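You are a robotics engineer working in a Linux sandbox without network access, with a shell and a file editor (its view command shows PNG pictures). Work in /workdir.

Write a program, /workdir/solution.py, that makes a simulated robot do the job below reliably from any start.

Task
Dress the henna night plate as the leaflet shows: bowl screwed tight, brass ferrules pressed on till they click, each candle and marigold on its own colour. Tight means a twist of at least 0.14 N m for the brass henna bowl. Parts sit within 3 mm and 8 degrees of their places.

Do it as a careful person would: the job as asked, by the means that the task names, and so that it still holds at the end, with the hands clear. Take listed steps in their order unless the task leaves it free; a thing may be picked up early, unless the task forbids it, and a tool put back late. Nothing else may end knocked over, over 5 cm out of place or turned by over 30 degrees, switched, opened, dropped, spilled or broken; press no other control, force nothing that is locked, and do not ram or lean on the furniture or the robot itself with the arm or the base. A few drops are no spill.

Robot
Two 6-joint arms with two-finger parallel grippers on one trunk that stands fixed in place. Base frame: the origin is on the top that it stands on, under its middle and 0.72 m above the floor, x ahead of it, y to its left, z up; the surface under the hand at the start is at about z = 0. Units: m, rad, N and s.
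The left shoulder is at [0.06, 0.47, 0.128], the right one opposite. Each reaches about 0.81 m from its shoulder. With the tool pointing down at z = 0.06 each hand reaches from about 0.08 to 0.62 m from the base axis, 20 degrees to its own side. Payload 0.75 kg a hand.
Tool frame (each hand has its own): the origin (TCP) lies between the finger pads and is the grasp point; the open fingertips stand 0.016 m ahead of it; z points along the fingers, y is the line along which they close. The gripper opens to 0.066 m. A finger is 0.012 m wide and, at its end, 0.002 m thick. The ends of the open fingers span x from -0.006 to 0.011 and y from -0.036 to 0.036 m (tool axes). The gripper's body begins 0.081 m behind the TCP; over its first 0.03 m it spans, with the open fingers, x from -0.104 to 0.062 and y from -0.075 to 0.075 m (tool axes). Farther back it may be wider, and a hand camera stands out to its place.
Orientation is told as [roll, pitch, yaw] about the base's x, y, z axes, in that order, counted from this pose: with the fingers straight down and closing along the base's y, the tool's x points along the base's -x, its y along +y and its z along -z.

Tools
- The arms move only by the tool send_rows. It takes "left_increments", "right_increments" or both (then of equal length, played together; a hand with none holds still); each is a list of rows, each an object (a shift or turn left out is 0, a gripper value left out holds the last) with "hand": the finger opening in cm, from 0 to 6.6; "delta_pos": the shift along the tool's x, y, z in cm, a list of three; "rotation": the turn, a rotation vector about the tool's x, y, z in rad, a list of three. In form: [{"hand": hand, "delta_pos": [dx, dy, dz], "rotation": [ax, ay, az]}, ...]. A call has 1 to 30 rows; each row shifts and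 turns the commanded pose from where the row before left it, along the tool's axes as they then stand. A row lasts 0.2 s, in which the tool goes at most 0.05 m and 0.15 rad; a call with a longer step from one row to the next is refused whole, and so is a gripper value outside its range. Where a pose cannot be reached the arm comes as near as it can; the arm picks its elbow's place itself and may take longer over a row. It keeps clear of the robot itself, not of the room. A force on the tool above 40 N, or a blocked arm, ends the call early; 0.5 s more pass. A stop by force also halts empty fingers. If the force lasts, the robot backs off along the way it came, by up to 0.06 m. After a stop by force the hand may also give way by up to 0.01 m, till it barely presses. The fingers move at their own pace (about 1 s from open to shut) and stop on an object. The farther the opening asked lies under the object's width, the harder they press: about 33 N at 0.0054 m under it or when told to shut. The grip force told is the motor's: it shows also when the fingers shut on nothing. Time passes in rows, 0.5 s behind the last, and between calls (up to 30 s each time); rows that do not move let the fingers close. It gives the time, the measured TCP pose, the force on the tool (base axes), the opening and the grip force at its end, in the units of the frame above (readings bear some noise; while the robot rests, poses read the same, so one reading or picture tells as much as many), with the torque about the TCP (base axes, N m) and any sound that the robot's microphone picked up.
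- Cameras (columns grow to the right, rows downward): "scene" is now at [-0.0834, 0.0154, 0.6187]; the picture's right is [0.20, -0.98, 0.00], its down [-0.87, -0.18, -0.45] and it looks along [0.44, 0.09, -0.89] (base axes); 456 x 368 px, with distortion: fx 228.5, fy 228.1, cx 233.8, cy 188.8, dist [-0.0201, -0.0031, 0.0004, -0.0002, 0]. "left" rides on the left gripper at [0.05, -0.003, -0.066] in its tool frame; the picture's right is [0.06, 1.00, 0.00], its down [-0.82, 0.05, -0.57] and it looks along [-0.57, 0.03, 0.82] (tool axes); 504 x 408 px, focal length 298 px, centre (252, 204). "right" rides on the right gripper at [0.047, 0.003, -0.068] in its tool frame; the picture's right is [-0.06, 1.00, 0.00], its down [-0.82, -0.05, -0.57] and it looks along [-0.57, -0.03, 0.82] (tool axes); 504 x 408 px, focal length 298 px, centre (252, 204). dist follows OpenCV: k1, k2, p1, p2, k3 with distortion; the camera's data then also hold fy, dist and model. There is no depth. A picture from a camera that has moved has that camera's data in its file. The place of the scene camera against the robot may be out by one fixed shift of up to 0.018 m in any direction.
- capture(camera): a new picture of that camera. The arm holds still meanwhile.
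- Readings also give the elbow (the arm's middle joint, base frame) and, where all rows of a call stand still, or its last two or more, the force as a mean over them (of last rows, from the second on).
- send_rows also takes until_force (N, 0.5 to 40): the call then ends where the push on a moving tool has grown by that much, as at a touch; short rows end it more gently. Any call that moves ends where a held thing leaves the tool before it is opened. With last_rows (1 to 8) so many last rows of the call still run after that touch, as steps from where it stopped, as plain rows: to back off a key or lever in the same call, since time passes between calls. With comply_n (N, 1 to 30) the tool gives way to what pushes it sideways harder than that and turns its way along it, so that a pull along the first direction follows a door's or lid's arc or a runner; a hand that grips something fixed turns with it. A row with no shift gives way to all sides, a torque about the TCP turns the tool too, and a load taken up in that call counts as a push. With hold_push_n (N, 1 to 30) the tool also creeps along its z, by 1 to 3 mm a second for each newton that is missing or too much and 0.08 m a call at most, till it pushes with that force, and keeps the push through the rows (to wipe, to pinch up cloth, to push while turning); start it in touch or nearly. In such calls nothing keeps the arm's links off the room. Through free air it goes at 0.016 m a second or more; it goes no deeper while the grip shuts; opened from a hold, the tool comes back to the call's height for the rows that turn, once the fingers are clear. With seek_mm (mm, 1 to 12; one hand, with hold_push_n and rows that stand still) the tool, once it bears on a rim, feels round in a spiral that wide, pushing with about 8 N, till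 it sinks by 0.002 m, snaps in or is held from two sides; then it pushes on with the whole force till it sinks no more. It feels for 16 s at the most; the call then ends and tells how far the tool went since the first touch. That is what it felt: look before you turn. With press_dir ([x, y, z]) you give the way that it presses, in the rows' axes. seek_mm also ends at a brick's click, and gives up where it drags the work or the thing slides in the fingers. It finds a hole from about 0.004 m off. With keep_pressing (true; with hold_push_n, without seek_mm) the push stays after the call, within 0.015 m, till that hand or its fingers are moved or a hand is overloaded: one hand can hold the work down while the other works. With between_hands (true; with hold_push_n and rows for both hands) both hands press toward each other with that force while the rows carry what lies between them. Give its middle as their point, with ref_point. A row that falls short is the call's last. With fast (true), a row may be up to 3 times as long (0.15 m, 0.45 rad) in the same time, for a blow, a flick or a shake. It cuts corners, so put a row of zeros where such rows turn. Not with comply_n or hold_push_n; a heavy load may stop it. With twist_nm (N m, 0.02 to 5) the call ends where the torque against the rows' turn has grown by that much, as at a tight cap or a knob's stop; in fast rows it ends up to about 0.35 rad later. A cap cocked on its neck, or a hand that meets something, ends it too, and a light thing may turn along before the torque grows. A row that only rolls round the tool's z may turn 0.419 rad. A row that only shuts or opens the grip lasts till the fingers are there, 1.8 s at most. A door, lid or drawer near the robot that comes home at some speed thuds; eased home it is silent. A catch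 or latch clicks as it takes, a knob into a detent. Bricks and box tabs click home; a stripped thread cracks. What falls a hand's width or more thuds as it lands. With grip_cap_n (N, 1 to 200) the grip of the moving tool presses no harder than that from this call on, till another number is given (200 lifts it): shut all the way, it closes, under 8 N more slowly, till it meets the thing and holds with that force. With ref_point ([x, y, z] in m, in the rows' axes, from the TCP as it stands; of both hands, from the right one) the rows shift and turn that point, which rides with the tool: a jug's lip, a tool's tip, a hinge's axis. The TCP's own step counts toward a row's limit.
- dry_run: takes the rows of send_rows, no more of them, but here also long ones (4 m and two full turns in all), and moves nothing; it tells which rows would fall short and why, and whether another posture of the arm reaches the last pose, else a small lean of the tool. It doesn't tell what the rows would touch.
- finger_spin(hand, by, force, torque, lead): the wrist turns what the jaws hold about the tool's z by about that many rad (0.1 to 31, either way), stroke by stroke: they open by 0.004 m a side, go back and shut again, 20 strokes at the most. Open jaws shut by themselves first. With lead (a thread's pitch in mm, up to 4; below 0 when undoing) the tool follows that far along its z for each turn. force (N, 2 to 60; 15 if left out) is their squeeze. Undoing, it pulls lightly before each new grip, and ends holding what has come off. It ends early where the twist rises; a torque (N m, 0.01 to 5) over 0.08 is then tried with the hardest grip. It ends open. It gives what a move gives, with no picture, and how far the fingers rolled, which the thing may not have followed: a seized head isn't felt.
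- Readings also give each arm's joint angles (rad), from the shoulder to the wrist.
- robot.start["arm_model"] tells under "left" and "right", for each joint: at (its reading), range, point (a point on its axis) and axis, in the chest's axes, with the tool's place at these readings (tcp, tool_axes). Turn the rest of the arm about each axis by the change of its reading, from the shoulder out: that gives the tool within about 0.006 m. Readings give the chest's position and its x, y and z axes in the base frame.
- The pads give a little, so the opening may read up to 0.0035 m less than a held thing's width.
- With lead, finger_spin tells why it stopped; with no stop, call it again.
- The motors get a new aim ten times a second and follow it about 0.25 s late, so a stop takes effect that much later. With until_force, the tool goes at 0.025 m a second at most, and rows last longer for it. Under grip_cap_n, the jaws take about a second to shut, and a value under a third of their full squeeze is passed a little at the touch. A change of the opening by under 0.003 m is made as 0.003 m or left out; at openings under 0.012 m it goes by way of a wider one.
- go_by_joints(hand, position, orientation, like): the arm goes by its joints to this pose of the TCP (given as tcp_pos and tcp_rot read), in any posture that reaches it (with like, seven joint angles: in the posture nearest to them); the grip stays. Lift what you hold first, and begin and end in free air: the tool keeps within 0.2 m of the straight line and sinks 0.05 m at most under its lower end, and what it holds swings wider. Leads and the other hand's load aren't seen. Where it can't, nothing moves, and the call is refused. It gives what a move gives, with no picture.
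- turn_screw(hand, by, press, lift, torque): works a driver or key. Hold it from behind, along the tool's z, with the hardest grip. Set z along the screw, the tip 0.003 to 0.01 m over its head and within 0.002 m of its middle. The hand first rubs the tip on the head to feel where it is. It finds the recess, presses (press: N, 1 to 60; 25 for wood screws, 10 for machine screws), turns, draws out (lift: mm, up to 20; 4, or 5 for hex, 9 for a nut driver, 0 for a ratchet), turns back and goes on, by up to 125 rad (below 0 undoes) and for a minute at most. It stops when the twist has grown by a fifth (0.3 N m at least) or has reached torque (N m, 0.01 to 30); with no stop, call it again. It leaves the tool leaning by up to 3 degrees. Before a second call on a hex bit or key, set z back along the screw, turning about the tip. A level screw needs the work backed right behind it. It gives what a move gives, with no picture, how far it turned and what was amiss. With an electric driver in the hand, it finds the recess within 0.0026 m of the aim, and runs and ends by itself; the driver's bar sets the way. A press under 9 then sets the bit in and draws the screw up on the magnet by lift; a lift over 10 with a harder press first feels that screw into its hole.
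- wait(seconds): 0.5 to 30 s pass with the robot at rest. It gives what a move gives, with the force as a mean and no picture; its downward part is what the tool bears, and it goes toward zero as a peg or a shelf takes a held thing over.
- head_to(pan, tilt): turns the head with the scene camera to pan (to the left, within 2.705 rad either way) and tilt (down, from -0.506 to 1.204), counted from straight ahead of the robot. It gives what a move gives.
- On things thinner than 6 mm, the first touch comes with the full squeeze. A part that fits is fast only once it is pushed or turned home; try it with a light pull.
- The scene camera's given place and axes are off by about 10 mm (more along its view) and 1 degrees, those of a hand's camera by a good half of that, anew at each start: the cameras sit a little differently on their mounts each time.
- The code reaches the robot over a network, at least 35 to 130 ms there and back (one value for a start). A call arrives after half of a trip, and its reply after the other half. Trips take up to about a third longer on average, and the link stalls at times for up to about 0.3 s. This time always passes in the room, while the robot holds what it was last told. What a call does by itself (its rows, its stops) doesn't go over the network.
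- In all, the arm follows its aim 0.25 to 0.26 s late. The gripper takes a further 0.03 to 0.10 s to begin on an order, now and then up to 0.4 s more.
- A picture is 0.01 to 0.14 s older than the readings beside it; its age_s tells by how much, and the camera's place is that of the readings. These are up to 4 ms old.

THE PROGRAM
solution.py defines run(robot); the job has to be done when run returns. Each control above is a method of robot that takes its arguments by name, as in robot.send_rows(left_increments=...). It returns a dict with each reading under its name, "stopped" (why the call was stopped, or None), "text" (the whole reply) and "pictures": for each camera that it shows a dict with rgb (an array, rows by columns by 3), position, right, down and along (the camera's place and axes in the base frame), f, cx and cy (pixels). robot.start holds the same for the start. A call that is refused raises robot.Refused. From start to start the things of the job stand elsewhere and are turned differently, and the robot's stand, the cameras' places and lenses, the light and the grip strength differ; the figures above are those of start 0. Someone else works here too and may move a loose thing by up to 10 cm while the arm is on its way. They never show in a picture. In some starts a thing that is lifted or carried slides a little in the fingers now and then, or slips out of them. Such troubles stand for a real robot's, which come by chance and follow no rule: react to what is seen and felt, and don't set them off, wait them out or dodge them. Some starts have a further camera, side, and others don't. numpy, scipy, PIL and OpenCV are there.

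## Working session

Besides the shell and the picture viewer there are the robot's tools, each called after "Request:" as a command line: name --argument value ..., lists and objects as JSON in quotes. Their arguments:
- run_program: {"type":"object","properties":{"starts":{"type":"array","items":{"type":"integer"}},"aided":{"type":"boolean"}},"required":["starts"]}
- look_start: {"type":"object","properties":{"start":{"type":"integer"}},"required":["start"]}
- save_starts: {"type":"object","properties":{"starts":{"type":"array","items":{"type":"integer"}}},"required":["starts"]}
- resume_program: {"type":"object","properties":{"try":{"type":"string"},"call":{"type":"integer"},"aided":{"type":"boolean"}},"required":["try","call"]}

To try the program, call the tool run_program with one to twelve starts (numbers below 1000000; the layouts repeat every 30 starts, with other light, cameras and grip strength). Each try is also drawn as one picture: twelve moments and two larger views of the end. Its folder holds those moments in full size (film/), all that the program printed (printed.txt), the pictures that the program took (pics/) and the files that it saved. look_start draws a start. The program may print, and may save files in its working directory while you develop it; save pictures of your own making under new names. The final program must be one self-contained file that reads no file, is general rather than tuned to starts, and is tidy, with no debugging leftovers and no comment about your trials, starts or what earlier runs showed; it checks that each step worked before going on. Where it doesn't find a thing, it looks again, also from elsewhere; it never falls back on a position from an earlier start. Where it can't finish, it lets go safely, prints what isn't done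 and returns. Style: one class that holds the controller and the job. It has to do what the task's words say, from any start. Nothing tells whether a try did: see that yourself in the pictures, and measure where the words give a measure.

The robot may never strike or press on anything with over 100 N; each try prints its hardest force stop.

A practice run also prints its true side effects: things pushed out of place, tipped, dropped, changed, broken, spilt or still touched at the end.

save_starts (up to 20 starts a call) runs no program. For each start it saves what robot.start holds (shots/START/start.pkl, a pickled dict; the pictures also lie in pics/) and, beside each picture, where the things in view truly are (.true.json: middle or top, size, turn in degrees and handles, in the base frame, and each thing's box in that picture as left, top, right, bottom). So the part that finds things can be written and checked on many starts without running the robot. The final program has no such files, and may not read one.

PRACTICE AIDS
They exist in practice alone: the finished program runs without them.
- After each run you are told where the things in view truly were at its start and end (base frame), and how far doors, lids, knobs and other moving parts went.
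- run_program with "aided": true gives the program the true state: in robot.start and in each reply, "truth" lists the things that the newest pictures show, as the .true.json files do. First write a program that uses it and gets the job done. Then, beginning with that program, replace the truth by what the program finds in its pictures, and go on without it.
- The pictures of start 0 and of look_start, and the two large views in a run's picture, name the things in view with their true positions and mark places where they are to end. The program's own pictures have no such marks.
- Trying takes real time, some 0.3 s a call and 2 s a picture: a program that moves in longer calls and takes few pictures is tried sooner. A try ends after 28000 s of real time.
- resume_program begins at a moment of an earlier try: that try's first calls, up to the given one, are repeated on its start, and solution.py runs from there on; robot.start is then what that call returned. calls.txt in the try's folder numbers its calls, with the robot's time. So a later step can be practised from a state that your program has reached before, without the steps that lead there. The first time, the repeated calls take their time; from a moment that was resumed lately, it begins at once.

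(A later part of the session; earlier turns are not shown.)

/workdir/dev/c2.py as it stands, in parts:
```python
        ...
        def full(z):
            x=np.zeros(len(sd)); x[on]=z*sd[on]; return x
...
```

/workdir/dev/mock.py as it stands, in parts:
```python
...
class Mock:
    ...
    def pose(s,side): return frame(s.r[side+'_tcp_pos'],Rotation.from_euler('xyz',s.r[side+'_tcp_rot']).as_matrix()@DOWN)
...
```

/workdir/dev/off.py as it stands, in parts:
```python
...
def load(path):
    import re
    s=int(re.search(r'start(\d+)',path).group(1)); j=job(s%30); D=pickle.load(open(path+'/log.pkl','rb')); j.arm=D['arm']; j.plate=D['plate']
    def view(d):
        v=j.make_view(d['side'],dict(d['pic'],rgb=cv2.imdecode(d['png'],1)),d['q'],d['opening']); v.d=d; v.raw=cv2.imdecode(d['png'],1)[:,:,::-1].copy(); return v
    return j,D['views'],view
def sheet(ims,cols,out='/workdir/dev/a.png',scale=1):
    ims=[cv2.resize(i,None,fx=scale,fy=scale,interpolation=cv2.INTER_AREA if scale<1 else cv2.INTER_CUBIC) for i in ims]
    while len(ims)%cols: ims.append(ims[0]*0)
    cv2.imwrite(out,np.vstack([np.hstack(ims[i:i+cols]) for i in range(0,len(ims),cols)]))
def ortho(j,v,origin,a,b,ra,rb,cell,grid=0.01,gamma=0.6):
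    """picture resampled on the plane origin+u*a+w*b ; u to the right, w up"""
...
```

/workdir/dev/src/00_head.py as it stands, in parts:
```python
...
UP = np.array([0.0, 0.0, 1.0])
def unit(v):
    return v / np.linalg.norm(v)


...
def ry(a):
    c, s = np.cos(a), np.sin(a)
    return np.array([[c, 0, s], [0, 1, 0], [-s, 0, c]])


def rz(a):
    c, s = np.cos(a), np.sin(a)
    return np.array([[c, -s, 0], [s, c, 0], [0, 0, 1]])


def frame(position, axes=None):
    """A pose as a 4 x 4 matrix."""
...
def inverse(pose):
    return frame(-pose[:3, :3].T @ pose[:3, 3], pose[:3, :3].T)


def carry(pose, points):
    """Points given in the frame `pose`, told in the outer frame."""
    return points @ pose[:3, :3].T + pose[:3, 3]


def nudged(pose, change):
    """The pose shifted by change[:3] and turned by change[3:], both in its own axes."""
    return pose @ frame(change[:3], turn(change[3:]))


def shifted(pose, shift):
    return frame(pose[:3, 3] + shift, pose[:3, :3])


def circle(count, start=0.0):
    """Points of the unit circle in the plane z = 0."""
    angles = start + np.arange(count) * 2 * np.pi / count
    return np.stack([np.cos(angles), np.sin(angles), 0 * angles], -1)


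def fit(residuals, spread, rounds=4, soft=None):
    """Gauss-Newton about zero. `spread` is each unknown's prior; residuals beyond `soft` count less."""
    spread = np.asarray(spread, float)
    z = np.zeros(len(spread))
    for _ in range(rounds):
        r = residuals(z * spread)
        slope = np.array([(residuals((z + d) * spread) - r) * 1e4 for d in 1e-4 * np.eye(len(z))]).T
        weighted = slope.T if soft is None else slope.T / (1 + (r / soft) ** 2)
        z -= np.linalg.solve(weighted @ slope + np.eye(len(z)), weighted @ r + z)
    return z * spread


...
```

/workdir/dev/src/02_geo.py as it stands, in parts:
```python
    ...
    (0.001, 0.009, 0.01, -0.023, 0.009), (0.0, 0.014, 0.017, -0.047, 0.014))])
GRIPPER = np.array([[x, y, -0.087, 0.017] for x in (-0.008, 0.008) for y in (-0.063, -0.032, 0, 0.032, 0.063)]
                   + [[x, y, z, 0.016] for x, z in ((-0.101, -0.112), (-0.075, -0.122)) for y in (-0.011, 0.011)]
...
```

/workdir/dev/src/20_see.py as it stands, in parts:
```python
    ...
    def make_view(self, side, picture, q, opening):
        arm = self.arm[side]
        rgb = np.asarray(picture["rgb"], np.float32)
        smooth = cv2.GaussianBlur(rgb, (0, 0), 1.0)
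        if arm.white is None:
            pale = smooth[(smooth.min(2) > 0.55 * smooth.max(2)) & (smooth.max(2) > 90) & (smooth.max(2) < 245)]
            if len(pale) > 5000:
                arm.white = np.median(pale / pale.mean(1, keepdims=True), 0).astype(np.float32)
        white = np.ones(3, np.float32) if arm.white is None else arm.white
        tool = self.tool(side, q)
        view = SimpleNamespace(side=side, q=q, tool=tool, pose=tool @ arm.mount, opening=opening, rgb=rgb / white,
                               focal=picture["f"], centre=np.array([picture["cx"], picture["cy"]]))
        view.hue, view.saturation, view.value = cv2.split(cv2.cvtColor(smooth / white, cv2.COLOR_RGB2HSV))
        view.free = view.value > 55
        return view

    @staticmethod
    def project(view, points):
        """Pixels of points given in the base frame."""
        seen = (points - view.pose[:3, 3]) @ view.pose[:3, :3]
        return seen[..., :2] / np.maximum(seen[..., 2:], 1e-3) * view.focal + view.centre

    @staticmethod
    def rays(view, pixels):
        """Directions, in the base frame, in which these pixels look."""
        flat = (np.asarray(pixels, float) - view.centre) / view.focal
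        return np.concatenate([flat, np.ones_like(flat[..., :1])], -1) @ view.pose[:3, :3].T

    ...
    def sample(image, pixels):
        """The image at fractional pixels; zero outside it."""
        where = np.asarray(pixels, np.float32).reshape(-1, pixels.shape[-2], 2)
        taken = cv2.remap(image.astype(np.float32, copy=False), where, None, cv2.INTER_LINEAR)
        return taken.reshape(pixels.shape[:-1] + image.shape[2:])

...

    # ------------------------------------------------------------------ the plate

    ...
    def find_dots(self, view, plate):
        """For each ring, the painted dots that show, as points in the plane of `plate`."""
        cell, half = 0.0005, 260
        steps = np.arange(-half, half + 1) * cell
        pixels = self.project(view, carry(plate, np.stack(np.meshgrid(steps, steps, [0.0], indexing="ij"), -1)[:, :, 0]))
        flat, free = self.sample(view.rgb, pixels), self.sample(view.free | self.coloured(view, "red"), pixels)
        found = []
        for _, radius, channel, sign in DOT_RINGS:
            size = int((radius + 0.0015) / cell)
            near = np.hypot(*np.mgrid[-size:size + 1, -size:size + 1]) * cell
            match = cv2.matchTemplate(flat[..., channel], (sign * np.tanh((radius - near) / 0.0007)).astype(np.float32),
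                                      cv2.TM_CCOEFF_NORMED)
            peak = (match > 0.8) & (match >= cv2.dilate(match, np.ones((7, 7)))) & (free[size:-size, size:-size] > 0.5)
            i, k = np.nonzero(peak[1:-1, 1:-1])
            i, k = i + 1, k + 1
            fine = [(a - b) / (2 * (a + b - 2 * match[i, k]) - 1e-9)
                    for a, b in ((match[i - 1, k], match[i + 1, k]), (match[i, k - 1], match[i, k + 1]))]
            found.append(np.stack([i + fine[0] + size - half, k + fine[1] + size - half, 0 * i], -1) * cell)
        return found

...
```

```bash
cd /workdir; grep -h -v "^$" runs/010_*/dbg.txt | cut -c1-150; cat > dev/t4.py <<'E'
exec(open('/workdir/dev/off.py').read())
ims=[]
for s in (2,14):
    j,V,view=load(f'runs/010_start{s}')
    ims+=[view(d).raw[::-1,::-1] for d in V if d['tag'] in('survey','leaf')]
sheet(ims,5,scale=0.6)
E
python3 dev/t4.py
```

```text
#41 t65 ready [0.3042 0.0252 0.004 ]
#45 t78 ready [0.2199 0.0936 0.004 ]
#41 t65 ready [0.2507 0.0177 0.004 ]
#41 t65 ready [0.364  0.0242 0.004 ]
#41 t63 ready [0.3177 0.0252 0.004 ]
#41 t66 ready [ 0.23   -0.0059  0.004 ]
#101 t172 no view right [0.557, -0.316, 0.013] candle ferrule
```

View /workdir/dev/a.png

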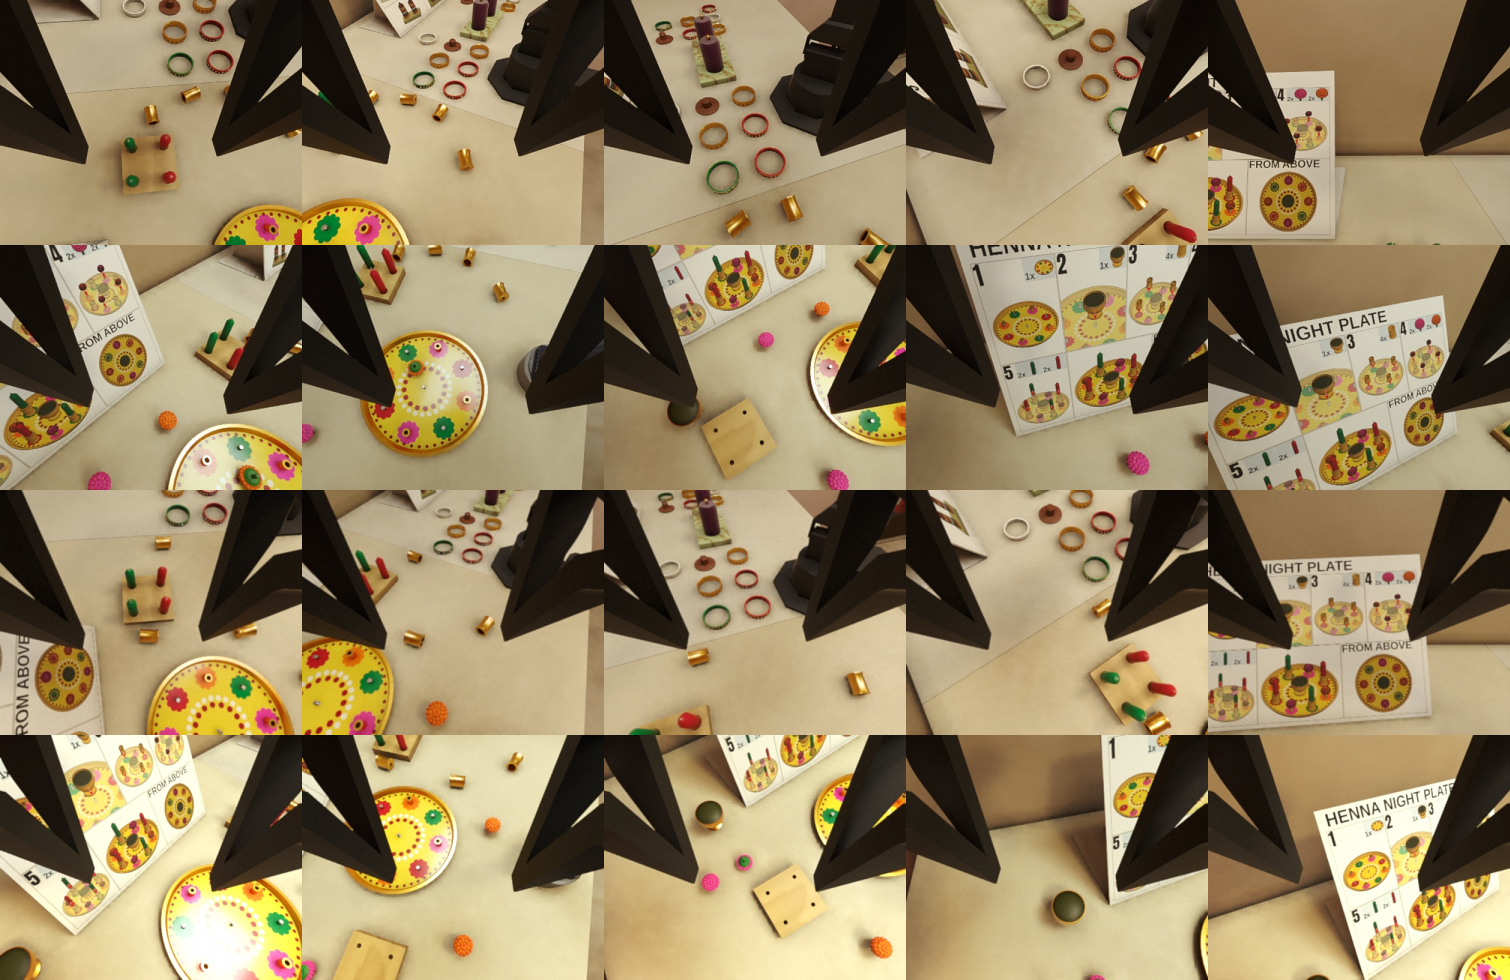

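```bash
cd /workdir; cat > dev/t4.py <<'E'
exec(open('/workdir/dev/off.py').read())
ims=[]
for s in (2,6,8,14,22,26):
    j,V,view=load(f'runs/010_start{s}')
    L=[t for d in V for t in d['truth'] if t['name']=='leaflet' and t['centre'][1]>-0.4][0]
    yaw=np.radians(L['yaw']+90); R=rz(yaw); lean=0.49
    o=np.r_[L['centre'][:2],0]-0.0965*R[:,0]; b=R@np.array([np.sin(lean),0,np.cos(lean)]); a=-R[:,1]
    acc=[]
    for d in V:
        if d['tag'] in('leaf','survey') and d['side']=='left' or d['tag']=='leaf':
            v=view(d); v.raw[~v.free]=0; im=ortho(j,v,o,a,b,(-0.25,0.25),(-0.02,0.33),0.001,0,1).astype(float); im[im.max(2)<50]=np.nan; acc.append(im)
    m=np.nan_to_num(np.nanmean(acc,0)).astype(np.uint8)
    for u in range(0,500,50): cv2.line(m,(u,0),(u,350),(255,0,0),1)
    for u in range(30,350,50): cv2.line(m,(0,u),(500,u),(255,0,0),1)
    ims.append(m)
sheet(ims,3)
E
python3 dev/t4.py 2>/dev/null
```

```text
(no output)
```

View /workdir/dev/a.png

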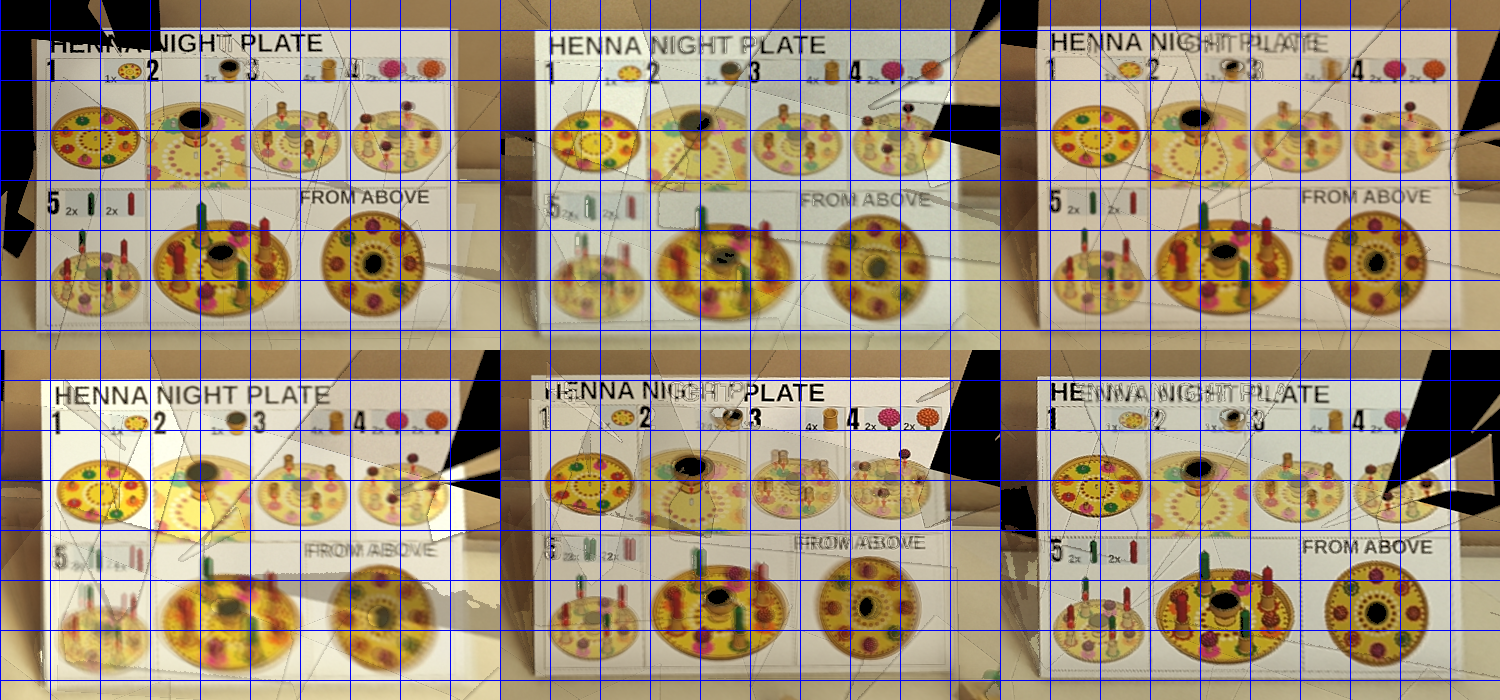

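```bash
cd /workdir; cat > dev/t4.py <<'E'
exec(open('/workdir/dev/off.py').read())
import matplotlib
E
cat > dev/t4.py <<'E'
exec(open('/workdir/dev/off.py').read())
rows=[[],[],[]]
for s in (2,6,8,14,22,26):
    j,V,view=load(f'runs/010_start{s}')
    pick=[[d for d in V if d['tag']==n][k] for n,k in (('candle ferrule',s%4),('brass henna bowl',1) if s in(2,14,26) else ('plastic marigold',{6:4,8:0,22:2}[s]))]
    for d in pick:
        v=view(d); c=(252,294); sl=np.s_[c[1]-65:c[1]+65,c[0]-65:c[0]+65]
        rows[0].append(np.clip(v.rgb[sl][:,:,::-1],0,255).astype(np.uint8))
        rows[1].append(cv2.applyColorMap((v.saturation[sl]*255).astype(np.uint8),cv2.COLORMAP_TURBO))
        rows[2].append(cv2.applyColorMap(np.clip(v.hue[sl]/80*255,0,255).astype(np.uint8),cv2.COLORMAP_TURBO))
bar=cv2.applyColorMap(np.tile(np.linspace(0,255,1560).astype(np.uint8),(12,1)),cv2.COLORMAP_TURBO); bar[:,::156]=0
cv2.imwrite('dev/a.png',np.vstack([np.hstack(r) for r in rows]+[bar]))
E
python3 dev/t4.py
```

```text
(no output)
```

View /workdir/dev/a.png

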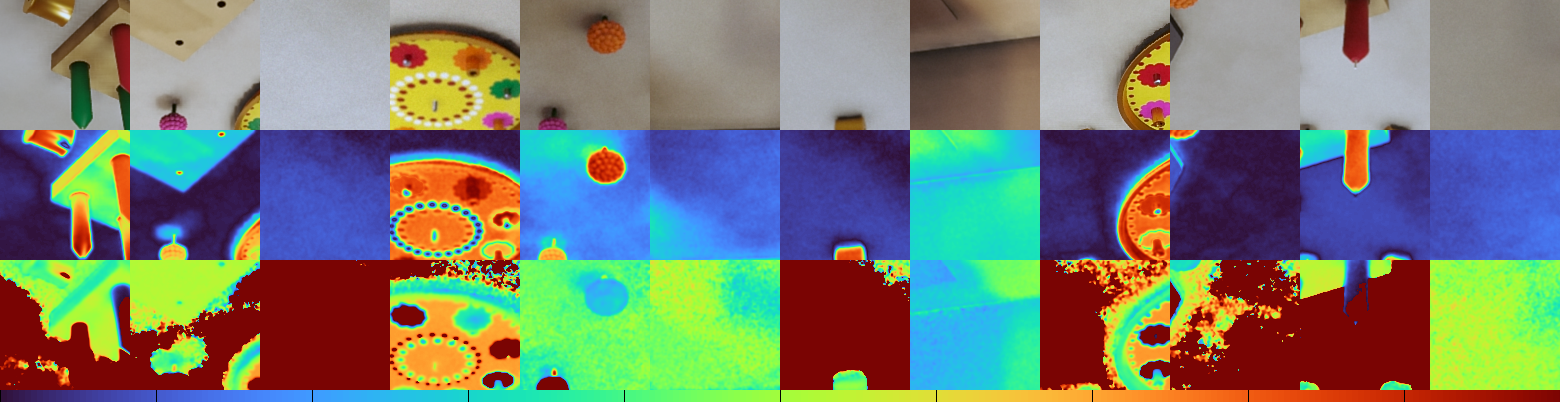

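```bash
cd /workdir; cat > dev/t4.py <<'E'
exec(open('/workdir/dev/off.py').read())
rows=[[],[],[]]
for s in (2,6,8,14,22,26):
    j,V,view=load(f'runs/010_start{s}')
    pick=[[d for d in V if d['tag']==n][k] for n,k in (('candle ferrule',s%4),('brass henna bowl',1) if s in(2,14,26) else ('plastic marigold',{6:4,8:0,22:2}[s]))]
    for d in pick:
        v=view(d); c=(252,120); sl=np.s_[c[1]-65:c[1]+65,c[0]-65:c[0]+65]
        rows[0].append(np.clip(v.rgb[sl][:,:,::-1],0,255).astype(np.uint8))
        rows[1].append(cv2.applyColorMap((v.saturation[sl]*255).astype(np.uint8),cv2.COLORMAP_TURBO))
        rows[2].append(cv2.applyColorMap(np.clip(v.hue[sl]/80*255,0,255).astype(np.uint8),cv2.COLORMAP_TURBO))
bar=cv2.applyColorMap(np.tile(np.linspace(0,255,1560).astype(np.uint8),(12,1)),cv2.COLORMAP_TURBO); bar[:,::156]=0
A=np.vstack([np.hstack(r) for r in rows]+[bar])
j,V,view=load('runs/009_start0'); ims=[]
for i in (34,35):
    v=view(V[i]); ims.append(v)
# bowl profile from the lying bowl
o=np.array([0.437,0.295,0.025])
print([np.round(v.pose[:3,3],3) for v in ims])
t=[ortho(j,ims[0],o,np.array([1.,0,0]),np.array([0,1.,0]),(-0.045,0.045),(-0.045,0.045),0.0002,0.005,0.8)]
B=np.zeros((450,1560,3),np.uint8); B[:,:450]=t[0][:450,:450]
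cv2.imwrite('dev/a.png',np.vstack([A,B]))
E
python3 dev/t4.py
```

```text
[array([0.376, 0.299, 0.135]), array([0.387, 0.373, 0.111])]
```

View /workdir/dev/a.png

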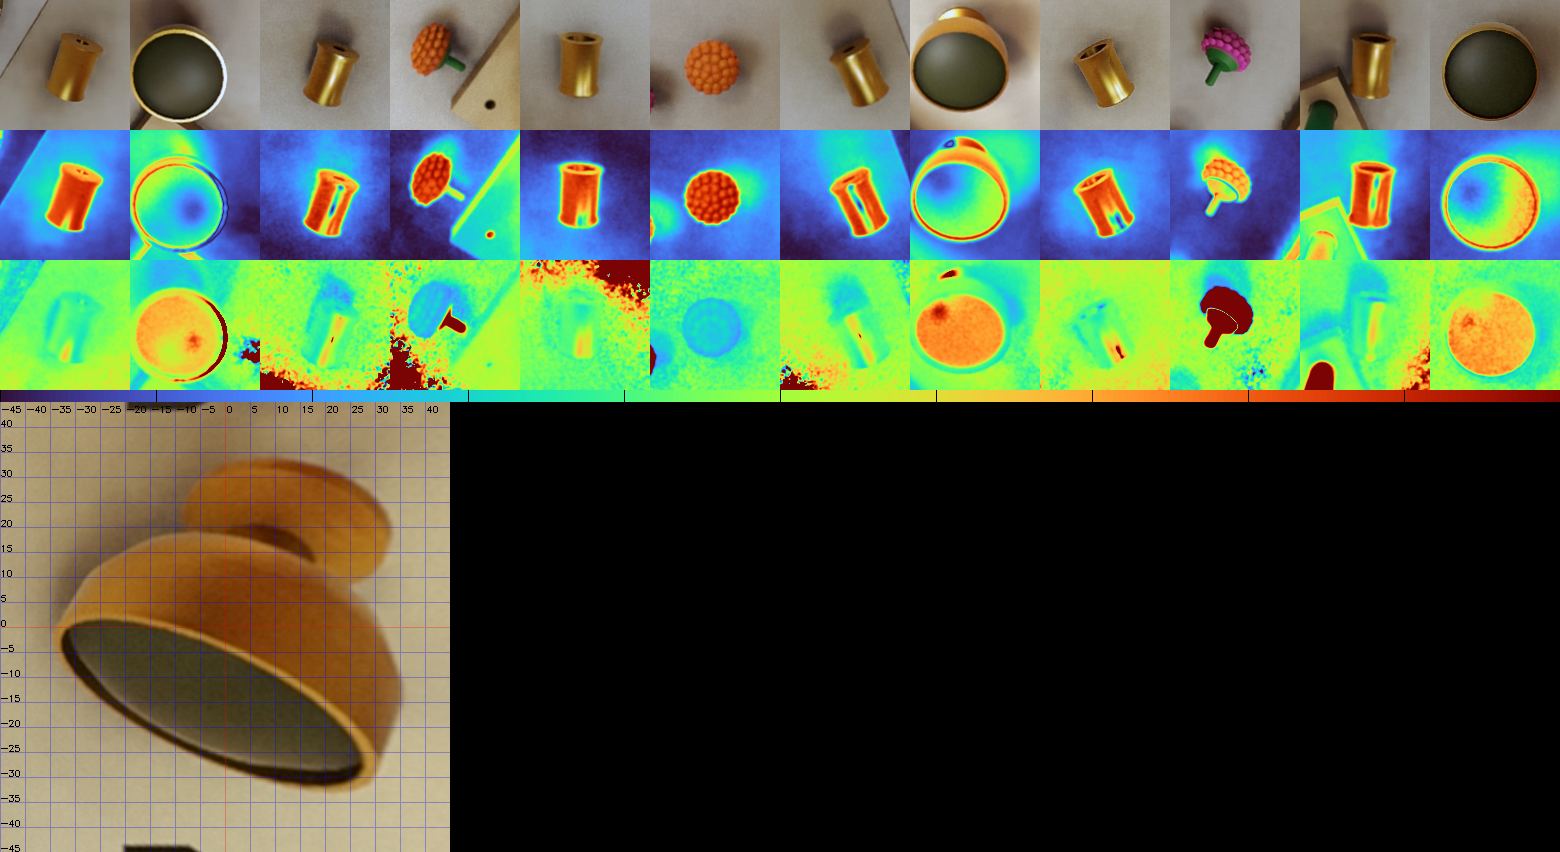

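```bash
cd /workdir; cat > dev/src/01_col.py <<'E'


# Hue from and to (degrees), least saturation and greatest brightness, with the table top counted as white.
HUES = {"yellow": (44, 75, 0.45, 999), "green": (95, 190, 0.28, 999), "pink": (285, 338, 0.3, 999),
        "red": (339, 371, 0.5, 999), "orange": (9, 29, 0.6, 999), "brass": (26, 50, 0.6, 999), "henna": (48, 95, 0.15, 120)}


def shape(profile, painted, grip, rests):
    """A turned part: its (radius, height) outline in mm from the foot up, the pieces that are not of its own
    colour, the height at which it is gripped, and the tilts (degrees) at which it comes to rest."""
    profile = np.array(profile) / 1000
    return SimpleNamespace(profile=profile, painted=painted, grip=grip / 1000, rests=np.radians(rests),
                           length=profile[-1, 1], radius=profile[:, 0].max())


SHAPES = {
    "bowl": shape([(0, 0), (19, 0), (19, 3), (8, 7), (7, 14), (12, 17), (21, 23), (26, 32), (28.3, 44), (28.5, 49),
                   (27, 49), (0, 49)], {10: "henna"}, 42, (0, 74, 180)),
    "ferrule": shape([(0, 0), (13.5, 0), (13.5, 2.5), (12.1, 5), (12.1, 29), (13.5, 33), (13.5, 34), (0, 34)],
                     {}, 17, (0, 90, 180)),
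    "marigold": shape([(0, 0), (2.75, 0), (2.75, 11.5), (6, 12.3), (10, 15.5), (14.5, 18.5), (16.8, 24), (15.3, 29),
                       (11, 33.3), (5, 35.6), (0, 36)], dict.fromkeys(range(4), "green"), 24, (0, 65, 85, 108, 131, 155, 180)),
    "candle": shape([(0, 0), (8.8, 0), (8.8, 70), (3, 78), (0, 78)], {}, 55, (0, 90)),
}
E
python3 - <<'E'
p='/workdir/dev/src/20_see.py'; s=open(p).read()
s=s.replace('''        view.free = view.value > 55
        return view
''','''        view.free, view.colours = ~self.fingers_in(view), {}
        return view

    def fingers_in(self, view):
        """Mask of the fingers: the dark pixels about where the fingers have to be."""
        near = np.zeros(view.value.shape, np.uint8)
        for sign in (-1, 1):
            corners = carry(view.tool, (FINGER_CORNERS + [0, view.opening / 2, 0]) * [1, sign, 1])
            cv2.fillConvexPoly(near, cv2.convexHull(self.project(view, corners).astype(np.int32)), 1)
        dark = view.value < 1.7 * np.median(view.value[near > 0]) + 25
        return (cv2.dilate(near, np.ones((25, 25))) > 0) & dark & (view.saturation * view.value < 40)
''')
a=s.index('    @staticmethod\n    def coloured'); b=s.index('    # ------------------------------------------------------------------ the plate')
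s=s[:a]+'''    @staticmethod
    def coloured(view, colour):
        """How much each pixel has of one of the job's colours, from 0 to 1."""
        if colour not in view.colours:
            low, high, saturation, value = HUES[colour]
            inside = (high - low) / 2 - np.abs((view.hue - (low + high) / 2 + 180) % 360 - 180)
            margin = np.minimum(np.minimum(inside / 6, (view.saturation - saturation) / 0.2), (value - view.value) / 40)
            view.colours[colour] = (np.clip(margin + 0.5, 0, 1) * view.free).astype(np.float32)
        return view.colours[colour]

'''+s[b:]
s=s.replace('self.sample(view.free | self.coloured(view, "red"), pixels)','self.sample(view.free, pixels)')
open(p,'w').write(s)
p='/workdir/dev/src/02_geo.py'; s=open(p).read()
s=s.replace('GRIPPER =','''FINGER_CORNERS = np.array([[x, y, z] for xs, ys, z in (((-0.001, 0.0085), (0, 0.002), 0.0155), ((-0.027, 0.027), (0.003, 0.03), -0.045),
                                                      ((-0.02, 0.02), (0.003, 0.03), -0.068)) for x in xs for y in ys])
GRIPPER =''',1)
open(p,'w').write(s)
E
cat > dev/src/22_part.py <<'E'

    # ------------------------------------------------------------------ a part in a picture

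    def draw(self, view, kind, pose):
        """An image that holds, where the part would show, the number of its piece plus one."""
        profile = SHAPES[kind].profile
        rings = self.project(view, carry(pose, profile[:, None, :1] * RING + profile[:, None, 1:] * UP))
        rings = (16 * np.clip(rings, -2000, 2000)).astype(np.int32)
        eye = (view.pose[:3, 3] - pose[:3, 3]) @ pose[:3, 2]
        image = np.zeros(view.value.shape, np.uint8)
        for i in np.argsort(-np.abs((profile[1:, 1] + profile[:-1, 1]) / 2 - eye), kind="stable"):
            cv2.fillConvexPoly(image, cv2.convexHull(rings[i:i + 2].reshape(-1, 2)), int(i) + 1, shift=4)
        return image

    def match(self, view, part, pose):
        """The area in which the part would show, and how much of it has the right colours (both in pixels)."""
        image = self.draw(view, part.kind, pose)
        x, y, width, height = cv2.boundingRect(image)
        box = np.s_[y:y + height, x:x + width]
        pieces, area, right = image[box] * view.free[box], 0, 0.0
        colours = np.array([None] + self.colours_of(part))
        for colour in set(colours[1:]):
            shown = (colours == colour)[pieces]
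            area, right = area + shown.sum(), right + self.coloured(view, colour)[box][shown].sum()
        return area, right

    @staticmethod
    def colours_of(part):
        form = SHAPES[part.kind]
        return [form.painted.get(i, part.colour) for i in range(len(form.profile) - 1)]

    def outline(self, view, kind, pose):
        """Points of the part's outline in its own frame, their outward normals in the picture, and their pieces."""
        profile = SHAPES[kind].profile
        eye = carry(inverse(pose), view.pose[:3, 3])
        (radii, heights), (widen, rise) = profile[:-1].T, np.diff(profile, axis=0).T
        ring = circle(64)
        facing = rise[:, None] * (ring @ eye - radii[:, None]) - (widen * (eye[2] - heights))[:, None]
        i, k = np.nonzero(facing[:-1] * facing[1:] < 0)
        points, tangents = [ring[k] * radii[i + 1, None] + UP * heights[i + 1, None]], [np.cross(UP, ring[k])]
        pieces = [np.where(rise[i] > 0, i, i + 1)]
        for i in np.flatnonzero(rise > 0):
            cosine = (radii[i] + widen[i] / rise[i] * (eye[2] - heights[i])) / (np.hypot(*eye[:2]) + 1e-9)
            count = int(np.hypot(widen[i], rise[i]) / 0.0013) + 1
            for sign in (-1, 1) if abs(cosine) < 1 else ():
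                out = rz(np.arctan2(eye[1], eye[0]) + sign * np.arccos(cosine))[:, 0]
                along = widen[i] * out + rise[i] * UP
                points.append(radii[i] * out + heights[i] * UP + (np.arange(count)[:, None] + 0.5) / count * along)
                tangents.append(np.tile(unit(along), (count, 1)))
                pieces.append(np.full(count, i))
        points, tangents, pieces = np.concatenate(points), np.concatenate(tangents), np.concatenate(pieces)
        pixels = self.project(view, carry(pose, points))
        normals = (self.project(view, carry(pose, points + 1e-5 * tangents)) - pixels)[:, ::-1] * [1, -1]
        normals /= np.linalg.norm(normals, axis=1, keepdims=True) + 1e-12
        inside = self.sample(self.draw(view, kind, pose) > 0, pixels + np.array([-2, 2])[:, None, None] * normals) > 0.5
        keep = inside[0] != inside[1]
        return points[keep], (normals * np.where(inside[0], 1, -1)[:, None])[keep], pieces[keep]

    def edges(self, view, part, pose, reach):
        """Outline points with their normals, the pixels where the picture shows them, and how clearly it does."""
        points, normals, pieces = self.outline(view, part.kind, pose)
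        if not len(points):
            return points, normals, normals, np.zeros(0)
        steps = np.arange(-reach - 3, reach + 3.1, 0.5)
        lines = self.project(view, carry(pose, points))[:, None] + steps[:, None] * normals[:, None]
        colours = np.array(self.colours_of(part))[pieces]
        member = sum(self.sample(self.coloured(view, c), lines) * (colours == c)[:, None] for c in set(colours))
        rgb, free = self.sample(view.rgb, lines), self.sample(view.free, lines)
        window = np.lib.stride_tricks.sliding_window_view
        drop = window(member, 13, axis=1) @ np.r_[[0.2] * 5, 0, 0, 0, [-0.2] * 5]
        slope = np.linalg.norm(rgb[:, 2:] - rgb[:, :-2], axis=2)[:, 4:-4]
        strength = np.sqrt(slope[:, 1:-1]) * (0.25 + np.clip(drop, -0.2, 1)) * np.exp(-0.5 * (steps[6:-6] / reach) ** 2)
        peaks = (slope[:, 1:-1] >= slope[:, 2:]) & (slope[:, 1:-1] > slope[:, :-2])
        i, k = np.arange(len(points)), (strength * peaks).argmax(1)
        a, b, c = (slope[i, k + d] for d in range(3))
        found = lines[i, k + 6] + 0.25 * np.clip((c - a) / (2 * b - a - c + 1e-6), -1, 1)[:, None] * normals
        weight = np.minimum(b / 15, 1) * (0.3 + 0.7 * np.clip(drop[i, k], 0, 1)) * peaks[i, k]
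        seen = window(free, 13, axis=1)[i, k].min(1) > 0.9
        return points[seen], normals[seen], found[seen], weight[seen]

    def fit_part(self, views, part, pose, prior, reaches=(8, 4, 2, 1.5)):
        """Move the part's outline onto its edges in the pictures.

        `prior` gives, for a pose, what else is known as misses in standard deviations. Returns the pose and the
        share of the visible outline that lies on an edge.
        """
        for reach in reaches:
            found = [(view, *self.edges(view, part, pose, reach)) for view in views]

            def misses(x):
                moved = nudged(pose, np.r_[x, 0])
                return np.concatenate([((self.project(view, carry(moved, points)) - pixels) * normals).sum(1)
                                       for view, points, normals, pixels, _ in found])

            weights = np.concatenate([item[4] for item in found])
            step = np.zeros(5)
            for _ in range(2):
                trust = np.sqrt(weights / (1 + (misses(step) / (0.35 * reach)) ** 2)) / 1.5
                step = fit(lambda x: np.r_[trust * misses(x), prior(nudged(pose, np.r_[x, 0]))], [0.01] * 3 + [0.3] * 2, 2)
            on_edge = ((np.abs(misses(step)) < 1.2) * weights).sum() / (len(weights) + 10)
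            pose = nudged(pose, np.r_[step, 0])
        return pose, on_edge

    @staticmethod
    def lowest(kind, pose):
        """Height of the part's lowest point."""
        radii, heights = SHAPES[kind].profile.T
        return pose[2, 3] + (heights * pose[2, 2] - radii * np.hypot(*pose[:2, 2])).min()

    @staticmethod
    def middle(kind, pose):
        return pose[:3, 3] + SHAPES[kind].length / 2 * pose[:3, 2]

    def resting(self, kind, at, tilt=0.0, heading=0.0):
        """The pose of a part that rests over the point `at`, its top tilted towards the heading."""
        pose = frame(at, rz(heading) @ ry(tilt))
        pose[:3, 3] -= SHAPES[kind].length / 2 * pose[:3, 2]
        return shifted(pose, (at[2] - self.lowest(kind, pose)) * UP)
E
sed -i 's/^def fit(residuals/RING = circle(32)\n\n\ndef fit(residuals/' dev/src/00_head.py
cat >> dev/off.py <<'E'
def overlay(j,v,part,pose,size=70,scale=2,edges=True):
    c=j.project(v,j.middle(part.kind,pose)); M=np.array([[scale,0,-scale*(c[0]-size)],[0,scale,-scale*(c[1]-size)]],float)
    im=cv2.warpAffine(v.raw,M,(2*size*scale,2*size*scale),flags=cv2.INTER_CUBIC)
    f=cv2.warpAffine(v.free.astype(np.uint8),M,im.shape[:2]); im[f==0,0]=120
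    pts,n,pc=j.outline(v,part.kind,pose)
    for p in j.project(v,carry(pose,pts)): cv2.circle(im,tuple(int(round(x)) for x in M@np.r_[p,1]),1,(255,255,0),-1)
    if edges:
        pts,n,px,w=j.edges(v,part,pose,2)
        for p,ww in zip(px,w): cv2.circle(im,tuple(int(round(x)) for x in M@np.r_[p,1]),1,(0,0,255) if ww>0.5 else (255,0,255),-1)
    return im
E
cat > dev/t5.py <<'E'
exec(open('/workdir/dev/off.py').read())
j,V,view=load('runs/009_start0')
P=lambda k,c:SimpleNamespace(kind=k,colour=c)
ims=[]
for part,idx,pose in ((P('ferrule','brass'),(24,25,26,27,28),j.resting('ferrule',[0.14,-0.101,0],1.57,-2.36)),(P('bowl','brass'),(33,34,35),j.resting('bowl',[0.438,0.296,0],1.29,-1.9)),(P('marigold','orange'),(36,37,38,39),j.resting('marigold',[0.037,0.093,0])),(P('candle','red'),(30,31,32),j.resting('candle',[0.386,-0.254,0]))):
    vs=[view(V[i]) for i in idx]; t=time.time()
    pose,q=j.fit_part(vs,part,pose,lambda p:[],(16,12,8,4,2,1.5)); print(part.kind,j.middle(part.kind,pose),pose[:3,2],q,j.lowest(part.kind,pose),time.time()-t,[np.round(np.divide(*j.match(v,part,pose)[::-1]),2) for v in vs])
    for v in vs:
        p1,q1=j.fit_part([v],part,pose,lambda p:[],(4,2,1.5)); print('   ',1000*(j.middle(part.kind,p1)-j.middle(part.kind,pose))@v.pose[:3,:3],np.degrees(np.linalg.norm(p1[:3,2]-pose[:3,2])).round(1),round(q1,2))
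    ims+=[overlay(j,v,part,pose,100,2) for v in vs]
sheet(ims,5,scale=0.8)
E
python3 dev/t5.py
```

```text
ferrule [ 0.1408 -0.0997  0.0137] [-0.7113 -0.7028 -0.0154] 0.6532551854778389 -5.4962332198970135e-05 0.06706619262695312 [np.float64(0.58), np.float64(0.81), np.float64(0.83), np.float64(0.81), np.float64(0.74)]
    [ 0.0568  0.185  -1.2207] 0.7 0.58
    [ 0.0523 -0.077  -0.6102] 2.3 0.7
    [ 0.0421 -0.0976 -0.1149] 0.5 0.74
    [ 0.0266 -0.0983 -0.0102] 0.3 0.5
    [-0.1123  0.0199 -0.0522] 1.2 0.67
bowl [0.4401 0.2975 0.0236] [-0.5201 -0.821   0.2356] 0.2605174619793396 -0.0006534943312567557 0.04986858367919922 [np.float64(0.76), np.float64(0.5), np.float64(0.72)]
    [-0.2411  0.2119  0.8878] 1.1 0.3
    [ 0.4675 -0.1918  4.0276] 0.4 0.38
    [ 0.0178  0.0956 -0.7134] 0.9 0.27
marigold [0.0381 0.0945 0.0185] [-0.0119  0.0044  0.9999] 0.41532072340396503 0.00048555699003953467 0.0643000602722168 [np.float64(0.73), np.float64(0.76), np.float64(0.91), np.float64(0.95)]
    [-0.0526  0.0165  1.357 ] 3.6 0.34
    [0.1859 0.2706 1.2483] 4.4 0.4
    [ 0.0139 -0.0609  0.3025] 0.6 0.47
    [0.0771 0.0653 0.1053] 1.7 0.57
candle [ 0.3865 -0.2533  0.0393] [-0.0052  0.0002  1.    ] 0.5356768879752858 0.00024669289453198745 0.04260110855102539 [np.float64(0.71), np.float64(0.71), np.float64(0.79)]
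    [0.0109 0.0554 1.6245] 2.7 0.54
    [0.0364 0.2966 1.8959] 1.1 0.43
    [ 0.1218 -0.8429  1.8371] 1.7 0.61
```

View /workdir/dev/a.png

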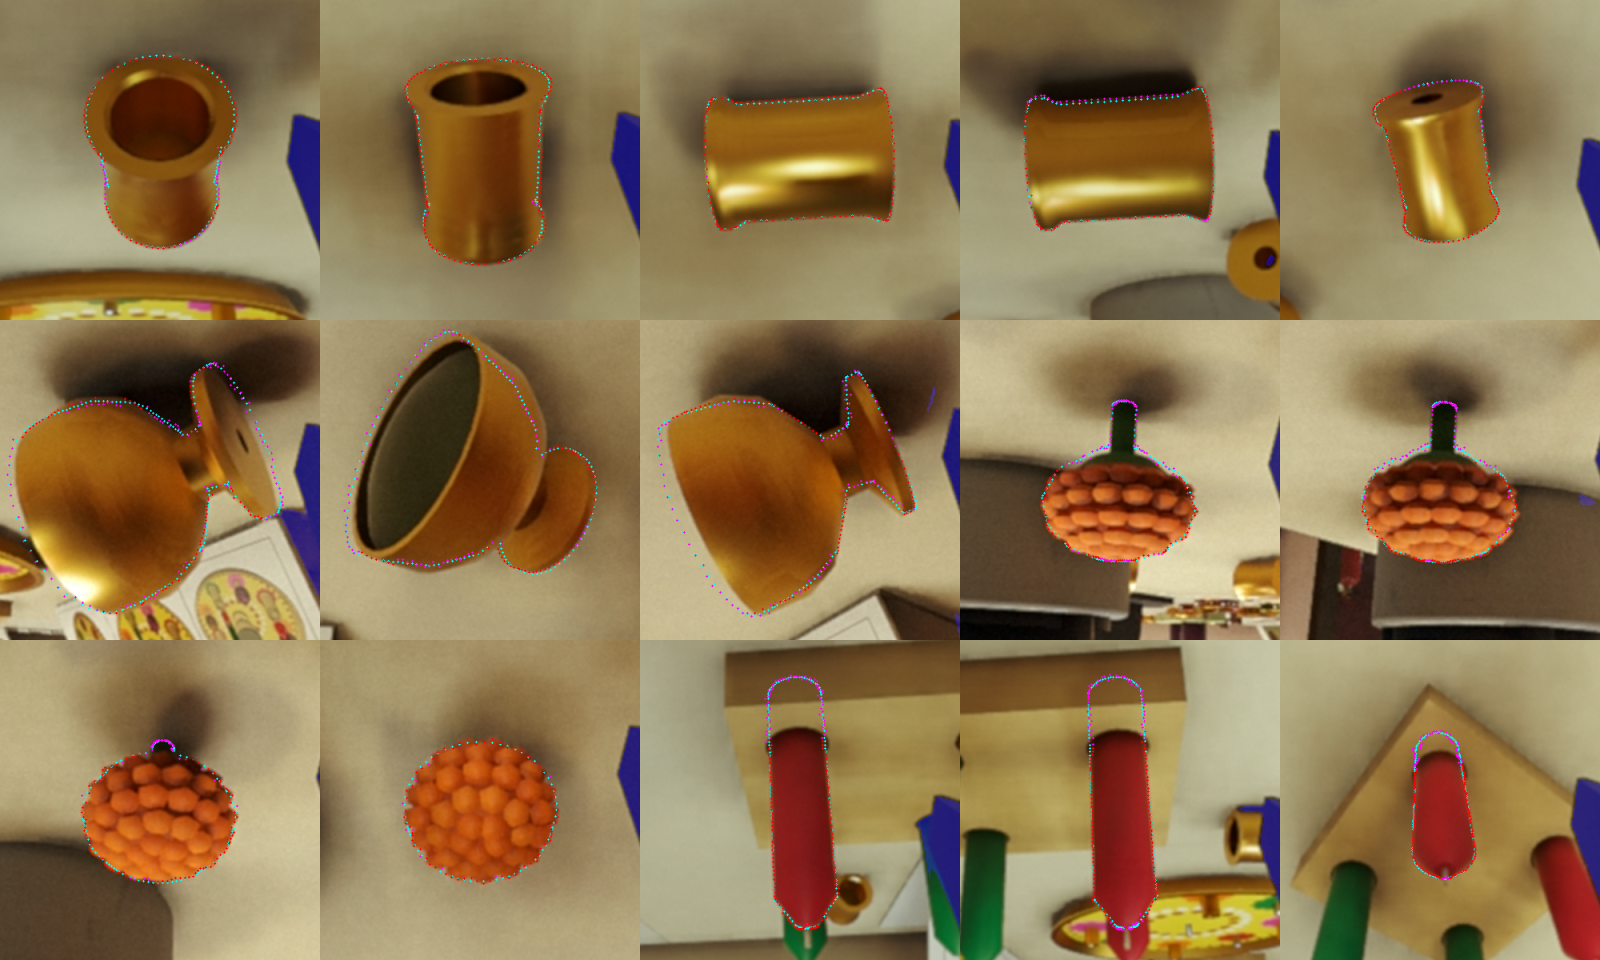

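```bash
cd /workdir; sed -i 's/"henna": (48, 95, 0.15, 120)}/"henna": (48, 95, 0.15, 120),\n        "stem": (66, 175, 0.25, 170)}/; s/dict.fromkeys(range(4), "green")/dict.fromkeys(range(4), "stem")/' dev/src/01_col.py
cat > dev/t6.py <<'E'
exec(open('/workdir/dev/off.py').read())
j,V,view=load('runs/009_start0')
P=lambda k,c:SimpleNamespace(kind=k,colour=c)
SHAPES['bowl'].profile=np.array([(0, 0), (19, 0), (19, 3), (8, 7), (7, 14), (13, 16.5), (22, 22.5), (27, 32), (28.3, 40), (28.5, 46),(27, 46), (0, 46)])/1000
ims=[]
for part,idx,pose in ((P('ferrule','brass'),(24,25,26,27,28),j.resting('ferrule',[0.14,-0.101,0],1.57,-2.36)),(P('bowl','brass'),(33,34,35),j.resting('bowl',[0.439,0.297,0],1.32,-2.13)),(P('marigold','orange'),(36,37,38,39),j.resting('marigold',[0.037,0.093,0])),(P('candle','red'),(30,31,32),j.resting('candle',[0.386,-0.254,0]))):
    vs=[view(V[i]) for i in idx]; S=SHAPES[part.kind]; p0=S.profile.copy()
    pose,q=j.fit_part(vs,part,pose,lambda p:[],(16,12,8,4,2,1.5))
    for reach in (8,6,4,4,3,3,2,2,2,2):
        data=[]; pr=S.profile.copy()
        for v in vs:
            pts,n,px,w=j.edges(v,part,pose,reach); rz_=np.c_[np.hypot(pts[:,0],pts[:,1]),pts[:,2]]; d=np.diff(pr,axis=0)
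            t=np.clip(((rz_[:,None]-pr[:-1])*d).sum(2)/(d*d).sum(1),0,1); e=np.linalg.norm(pr[:-1]+t[...,None]*d-rz_[:,None],axis=2); i=e.argmin(1); t=t[np.arange(len(i)),i]
            if part.kind=='candle': w=w*(pts[:,2]>0.03)
            data.append((v,pts[:,:2]/rz_[:,:1],i,t,n,px,w))
        def res(x):
            q=pr+x[5:].reshape(-1,2); T=nudged(pose,np.r_[x[:5],0]); out=[]
            for v,u,i,t,n,px,w in data:
                a=q[i]*(1-t[:,None])+q[i+1]*t[:,None]
                out.append(np.sqrt(w)*((j.project(v,carry(T,np.c_[u*a[:,:1],a[:,1]]))-px)*n).sum(1))
            return np.r_[np.concatenate(out),(q-p0).ravel()/0.002,q[1,1]/1e-5]
        x=fit(res,np.r_[[0.005]*3,0.1,0.1,[0.001]*pr.size],3,0.5*reach); S.profile=pr+x[5:].reshape(-1,2); pose=nudged(pose,np.r_[x[:5],0])
        S.profile[0]=0; S.profile[-1,0]=0; S.profile[-1,1]=S.profile[-2,1]
        if part.kind=='bowl': S.profile[-3:,1]=S.profile[-3,1]
    print(part.kind,np.round(S.profile*1000,1).tolist(),j.lowest(part.kind,pose),np.degrees(np.arccos(pose[2,2])))
    for v in vs:
        p1,q1=j.fit_part([v],part,pose,lambda p:[],(4,2,1.5)); print('   ',1000*(j.middle(part.kind,p1)-j.middle(part.kind,pose))@v.pose[:3,:3],np.degrees(np.linalg.norm(p1[:3,2]-pose[:3,2])).round(1),round(q1,2))
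    if part.kind=='bowl': ims+=[overlay(j,v,part,pose,100,2) for v in vs]
sheet(ims,3)
E
python3 dev/t6.py
```

```text
ferrule [[0.0, 0.0], [13.8, 0.0], [13.7, 1.3], [12.4, 5.0], [12.3, 30.0], [13.8, 33.8], [13.0, 32.1], [0.0, 32.1]] -0.00040695128729195153 90.57198165349335
    [ 0.032   0.1753 -0.0544] 0.3 0.56
    [ 0.0654  0.0736 -0.188 ] 0.5 0.75
    [ 0.0422 -0.1044 -0.1402] 0.1 0.72
    [-0.0351 -0.0916 -0.1833] 0.4 0.53
    [-0.0038 -0.0084  0.6692] 1.3 0.67
bowl [[0.0, 0.0], [18.7, -0.0], [18.8, 3.1], [9.1, 8.1], [8.9, 13.8], [12.4, 16.4], [23.6, 23.9], [28.2, 32.6], [28.1, 40.1], [28.4, 45.8], [27.0, 45.8], [0.0, 45.8]] -0.00045177574870359366 74.28503802831905
    [-0.049  -0.1234  0.1431] 0.3 0.47
    [ 0.039  -0.0885  0.1683] 0.1 0.65
    [-0.0149  0.1952 -0.4233] 0.4 0.62
marigold [[0.0, 0.0], [2.7, -0.0], [2.8, 11.2], [7.3, 14.2], [10.4, 16.9], [16.0, 20.6], [16.6, 25.4], [14.6, 30.2], [9.8, 33.8], [4.9, 35.4], [0.0, 35.4]] 0.000632389693149325 0.4957960027527089
    [-0.0101 -0.0316 -0.2128] 0.4 0.64
    [ 0.14    0.1366 -0.4321] 0.2 0.63
    [-0.1178 -0.1249  0.0551] 0.2 0.51
    [ 0.1253 -0.1941 -0.0594] 1.4 0.55
candle [[0.0, 0.0], [8.6, 0.0], [8.7, 69.7], [3.1, 78.3], [0.0, 78.3]] 4.2511882001041186e-05 0.4190733063388544
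    [-0.0646 -0.112   0.0127] 1.4 0.54
    [0.0052 0.0642 0.0532] 1.7 0.44
    [ 0.0633 -0.0862 -0.1162] 0.1 0.62
```

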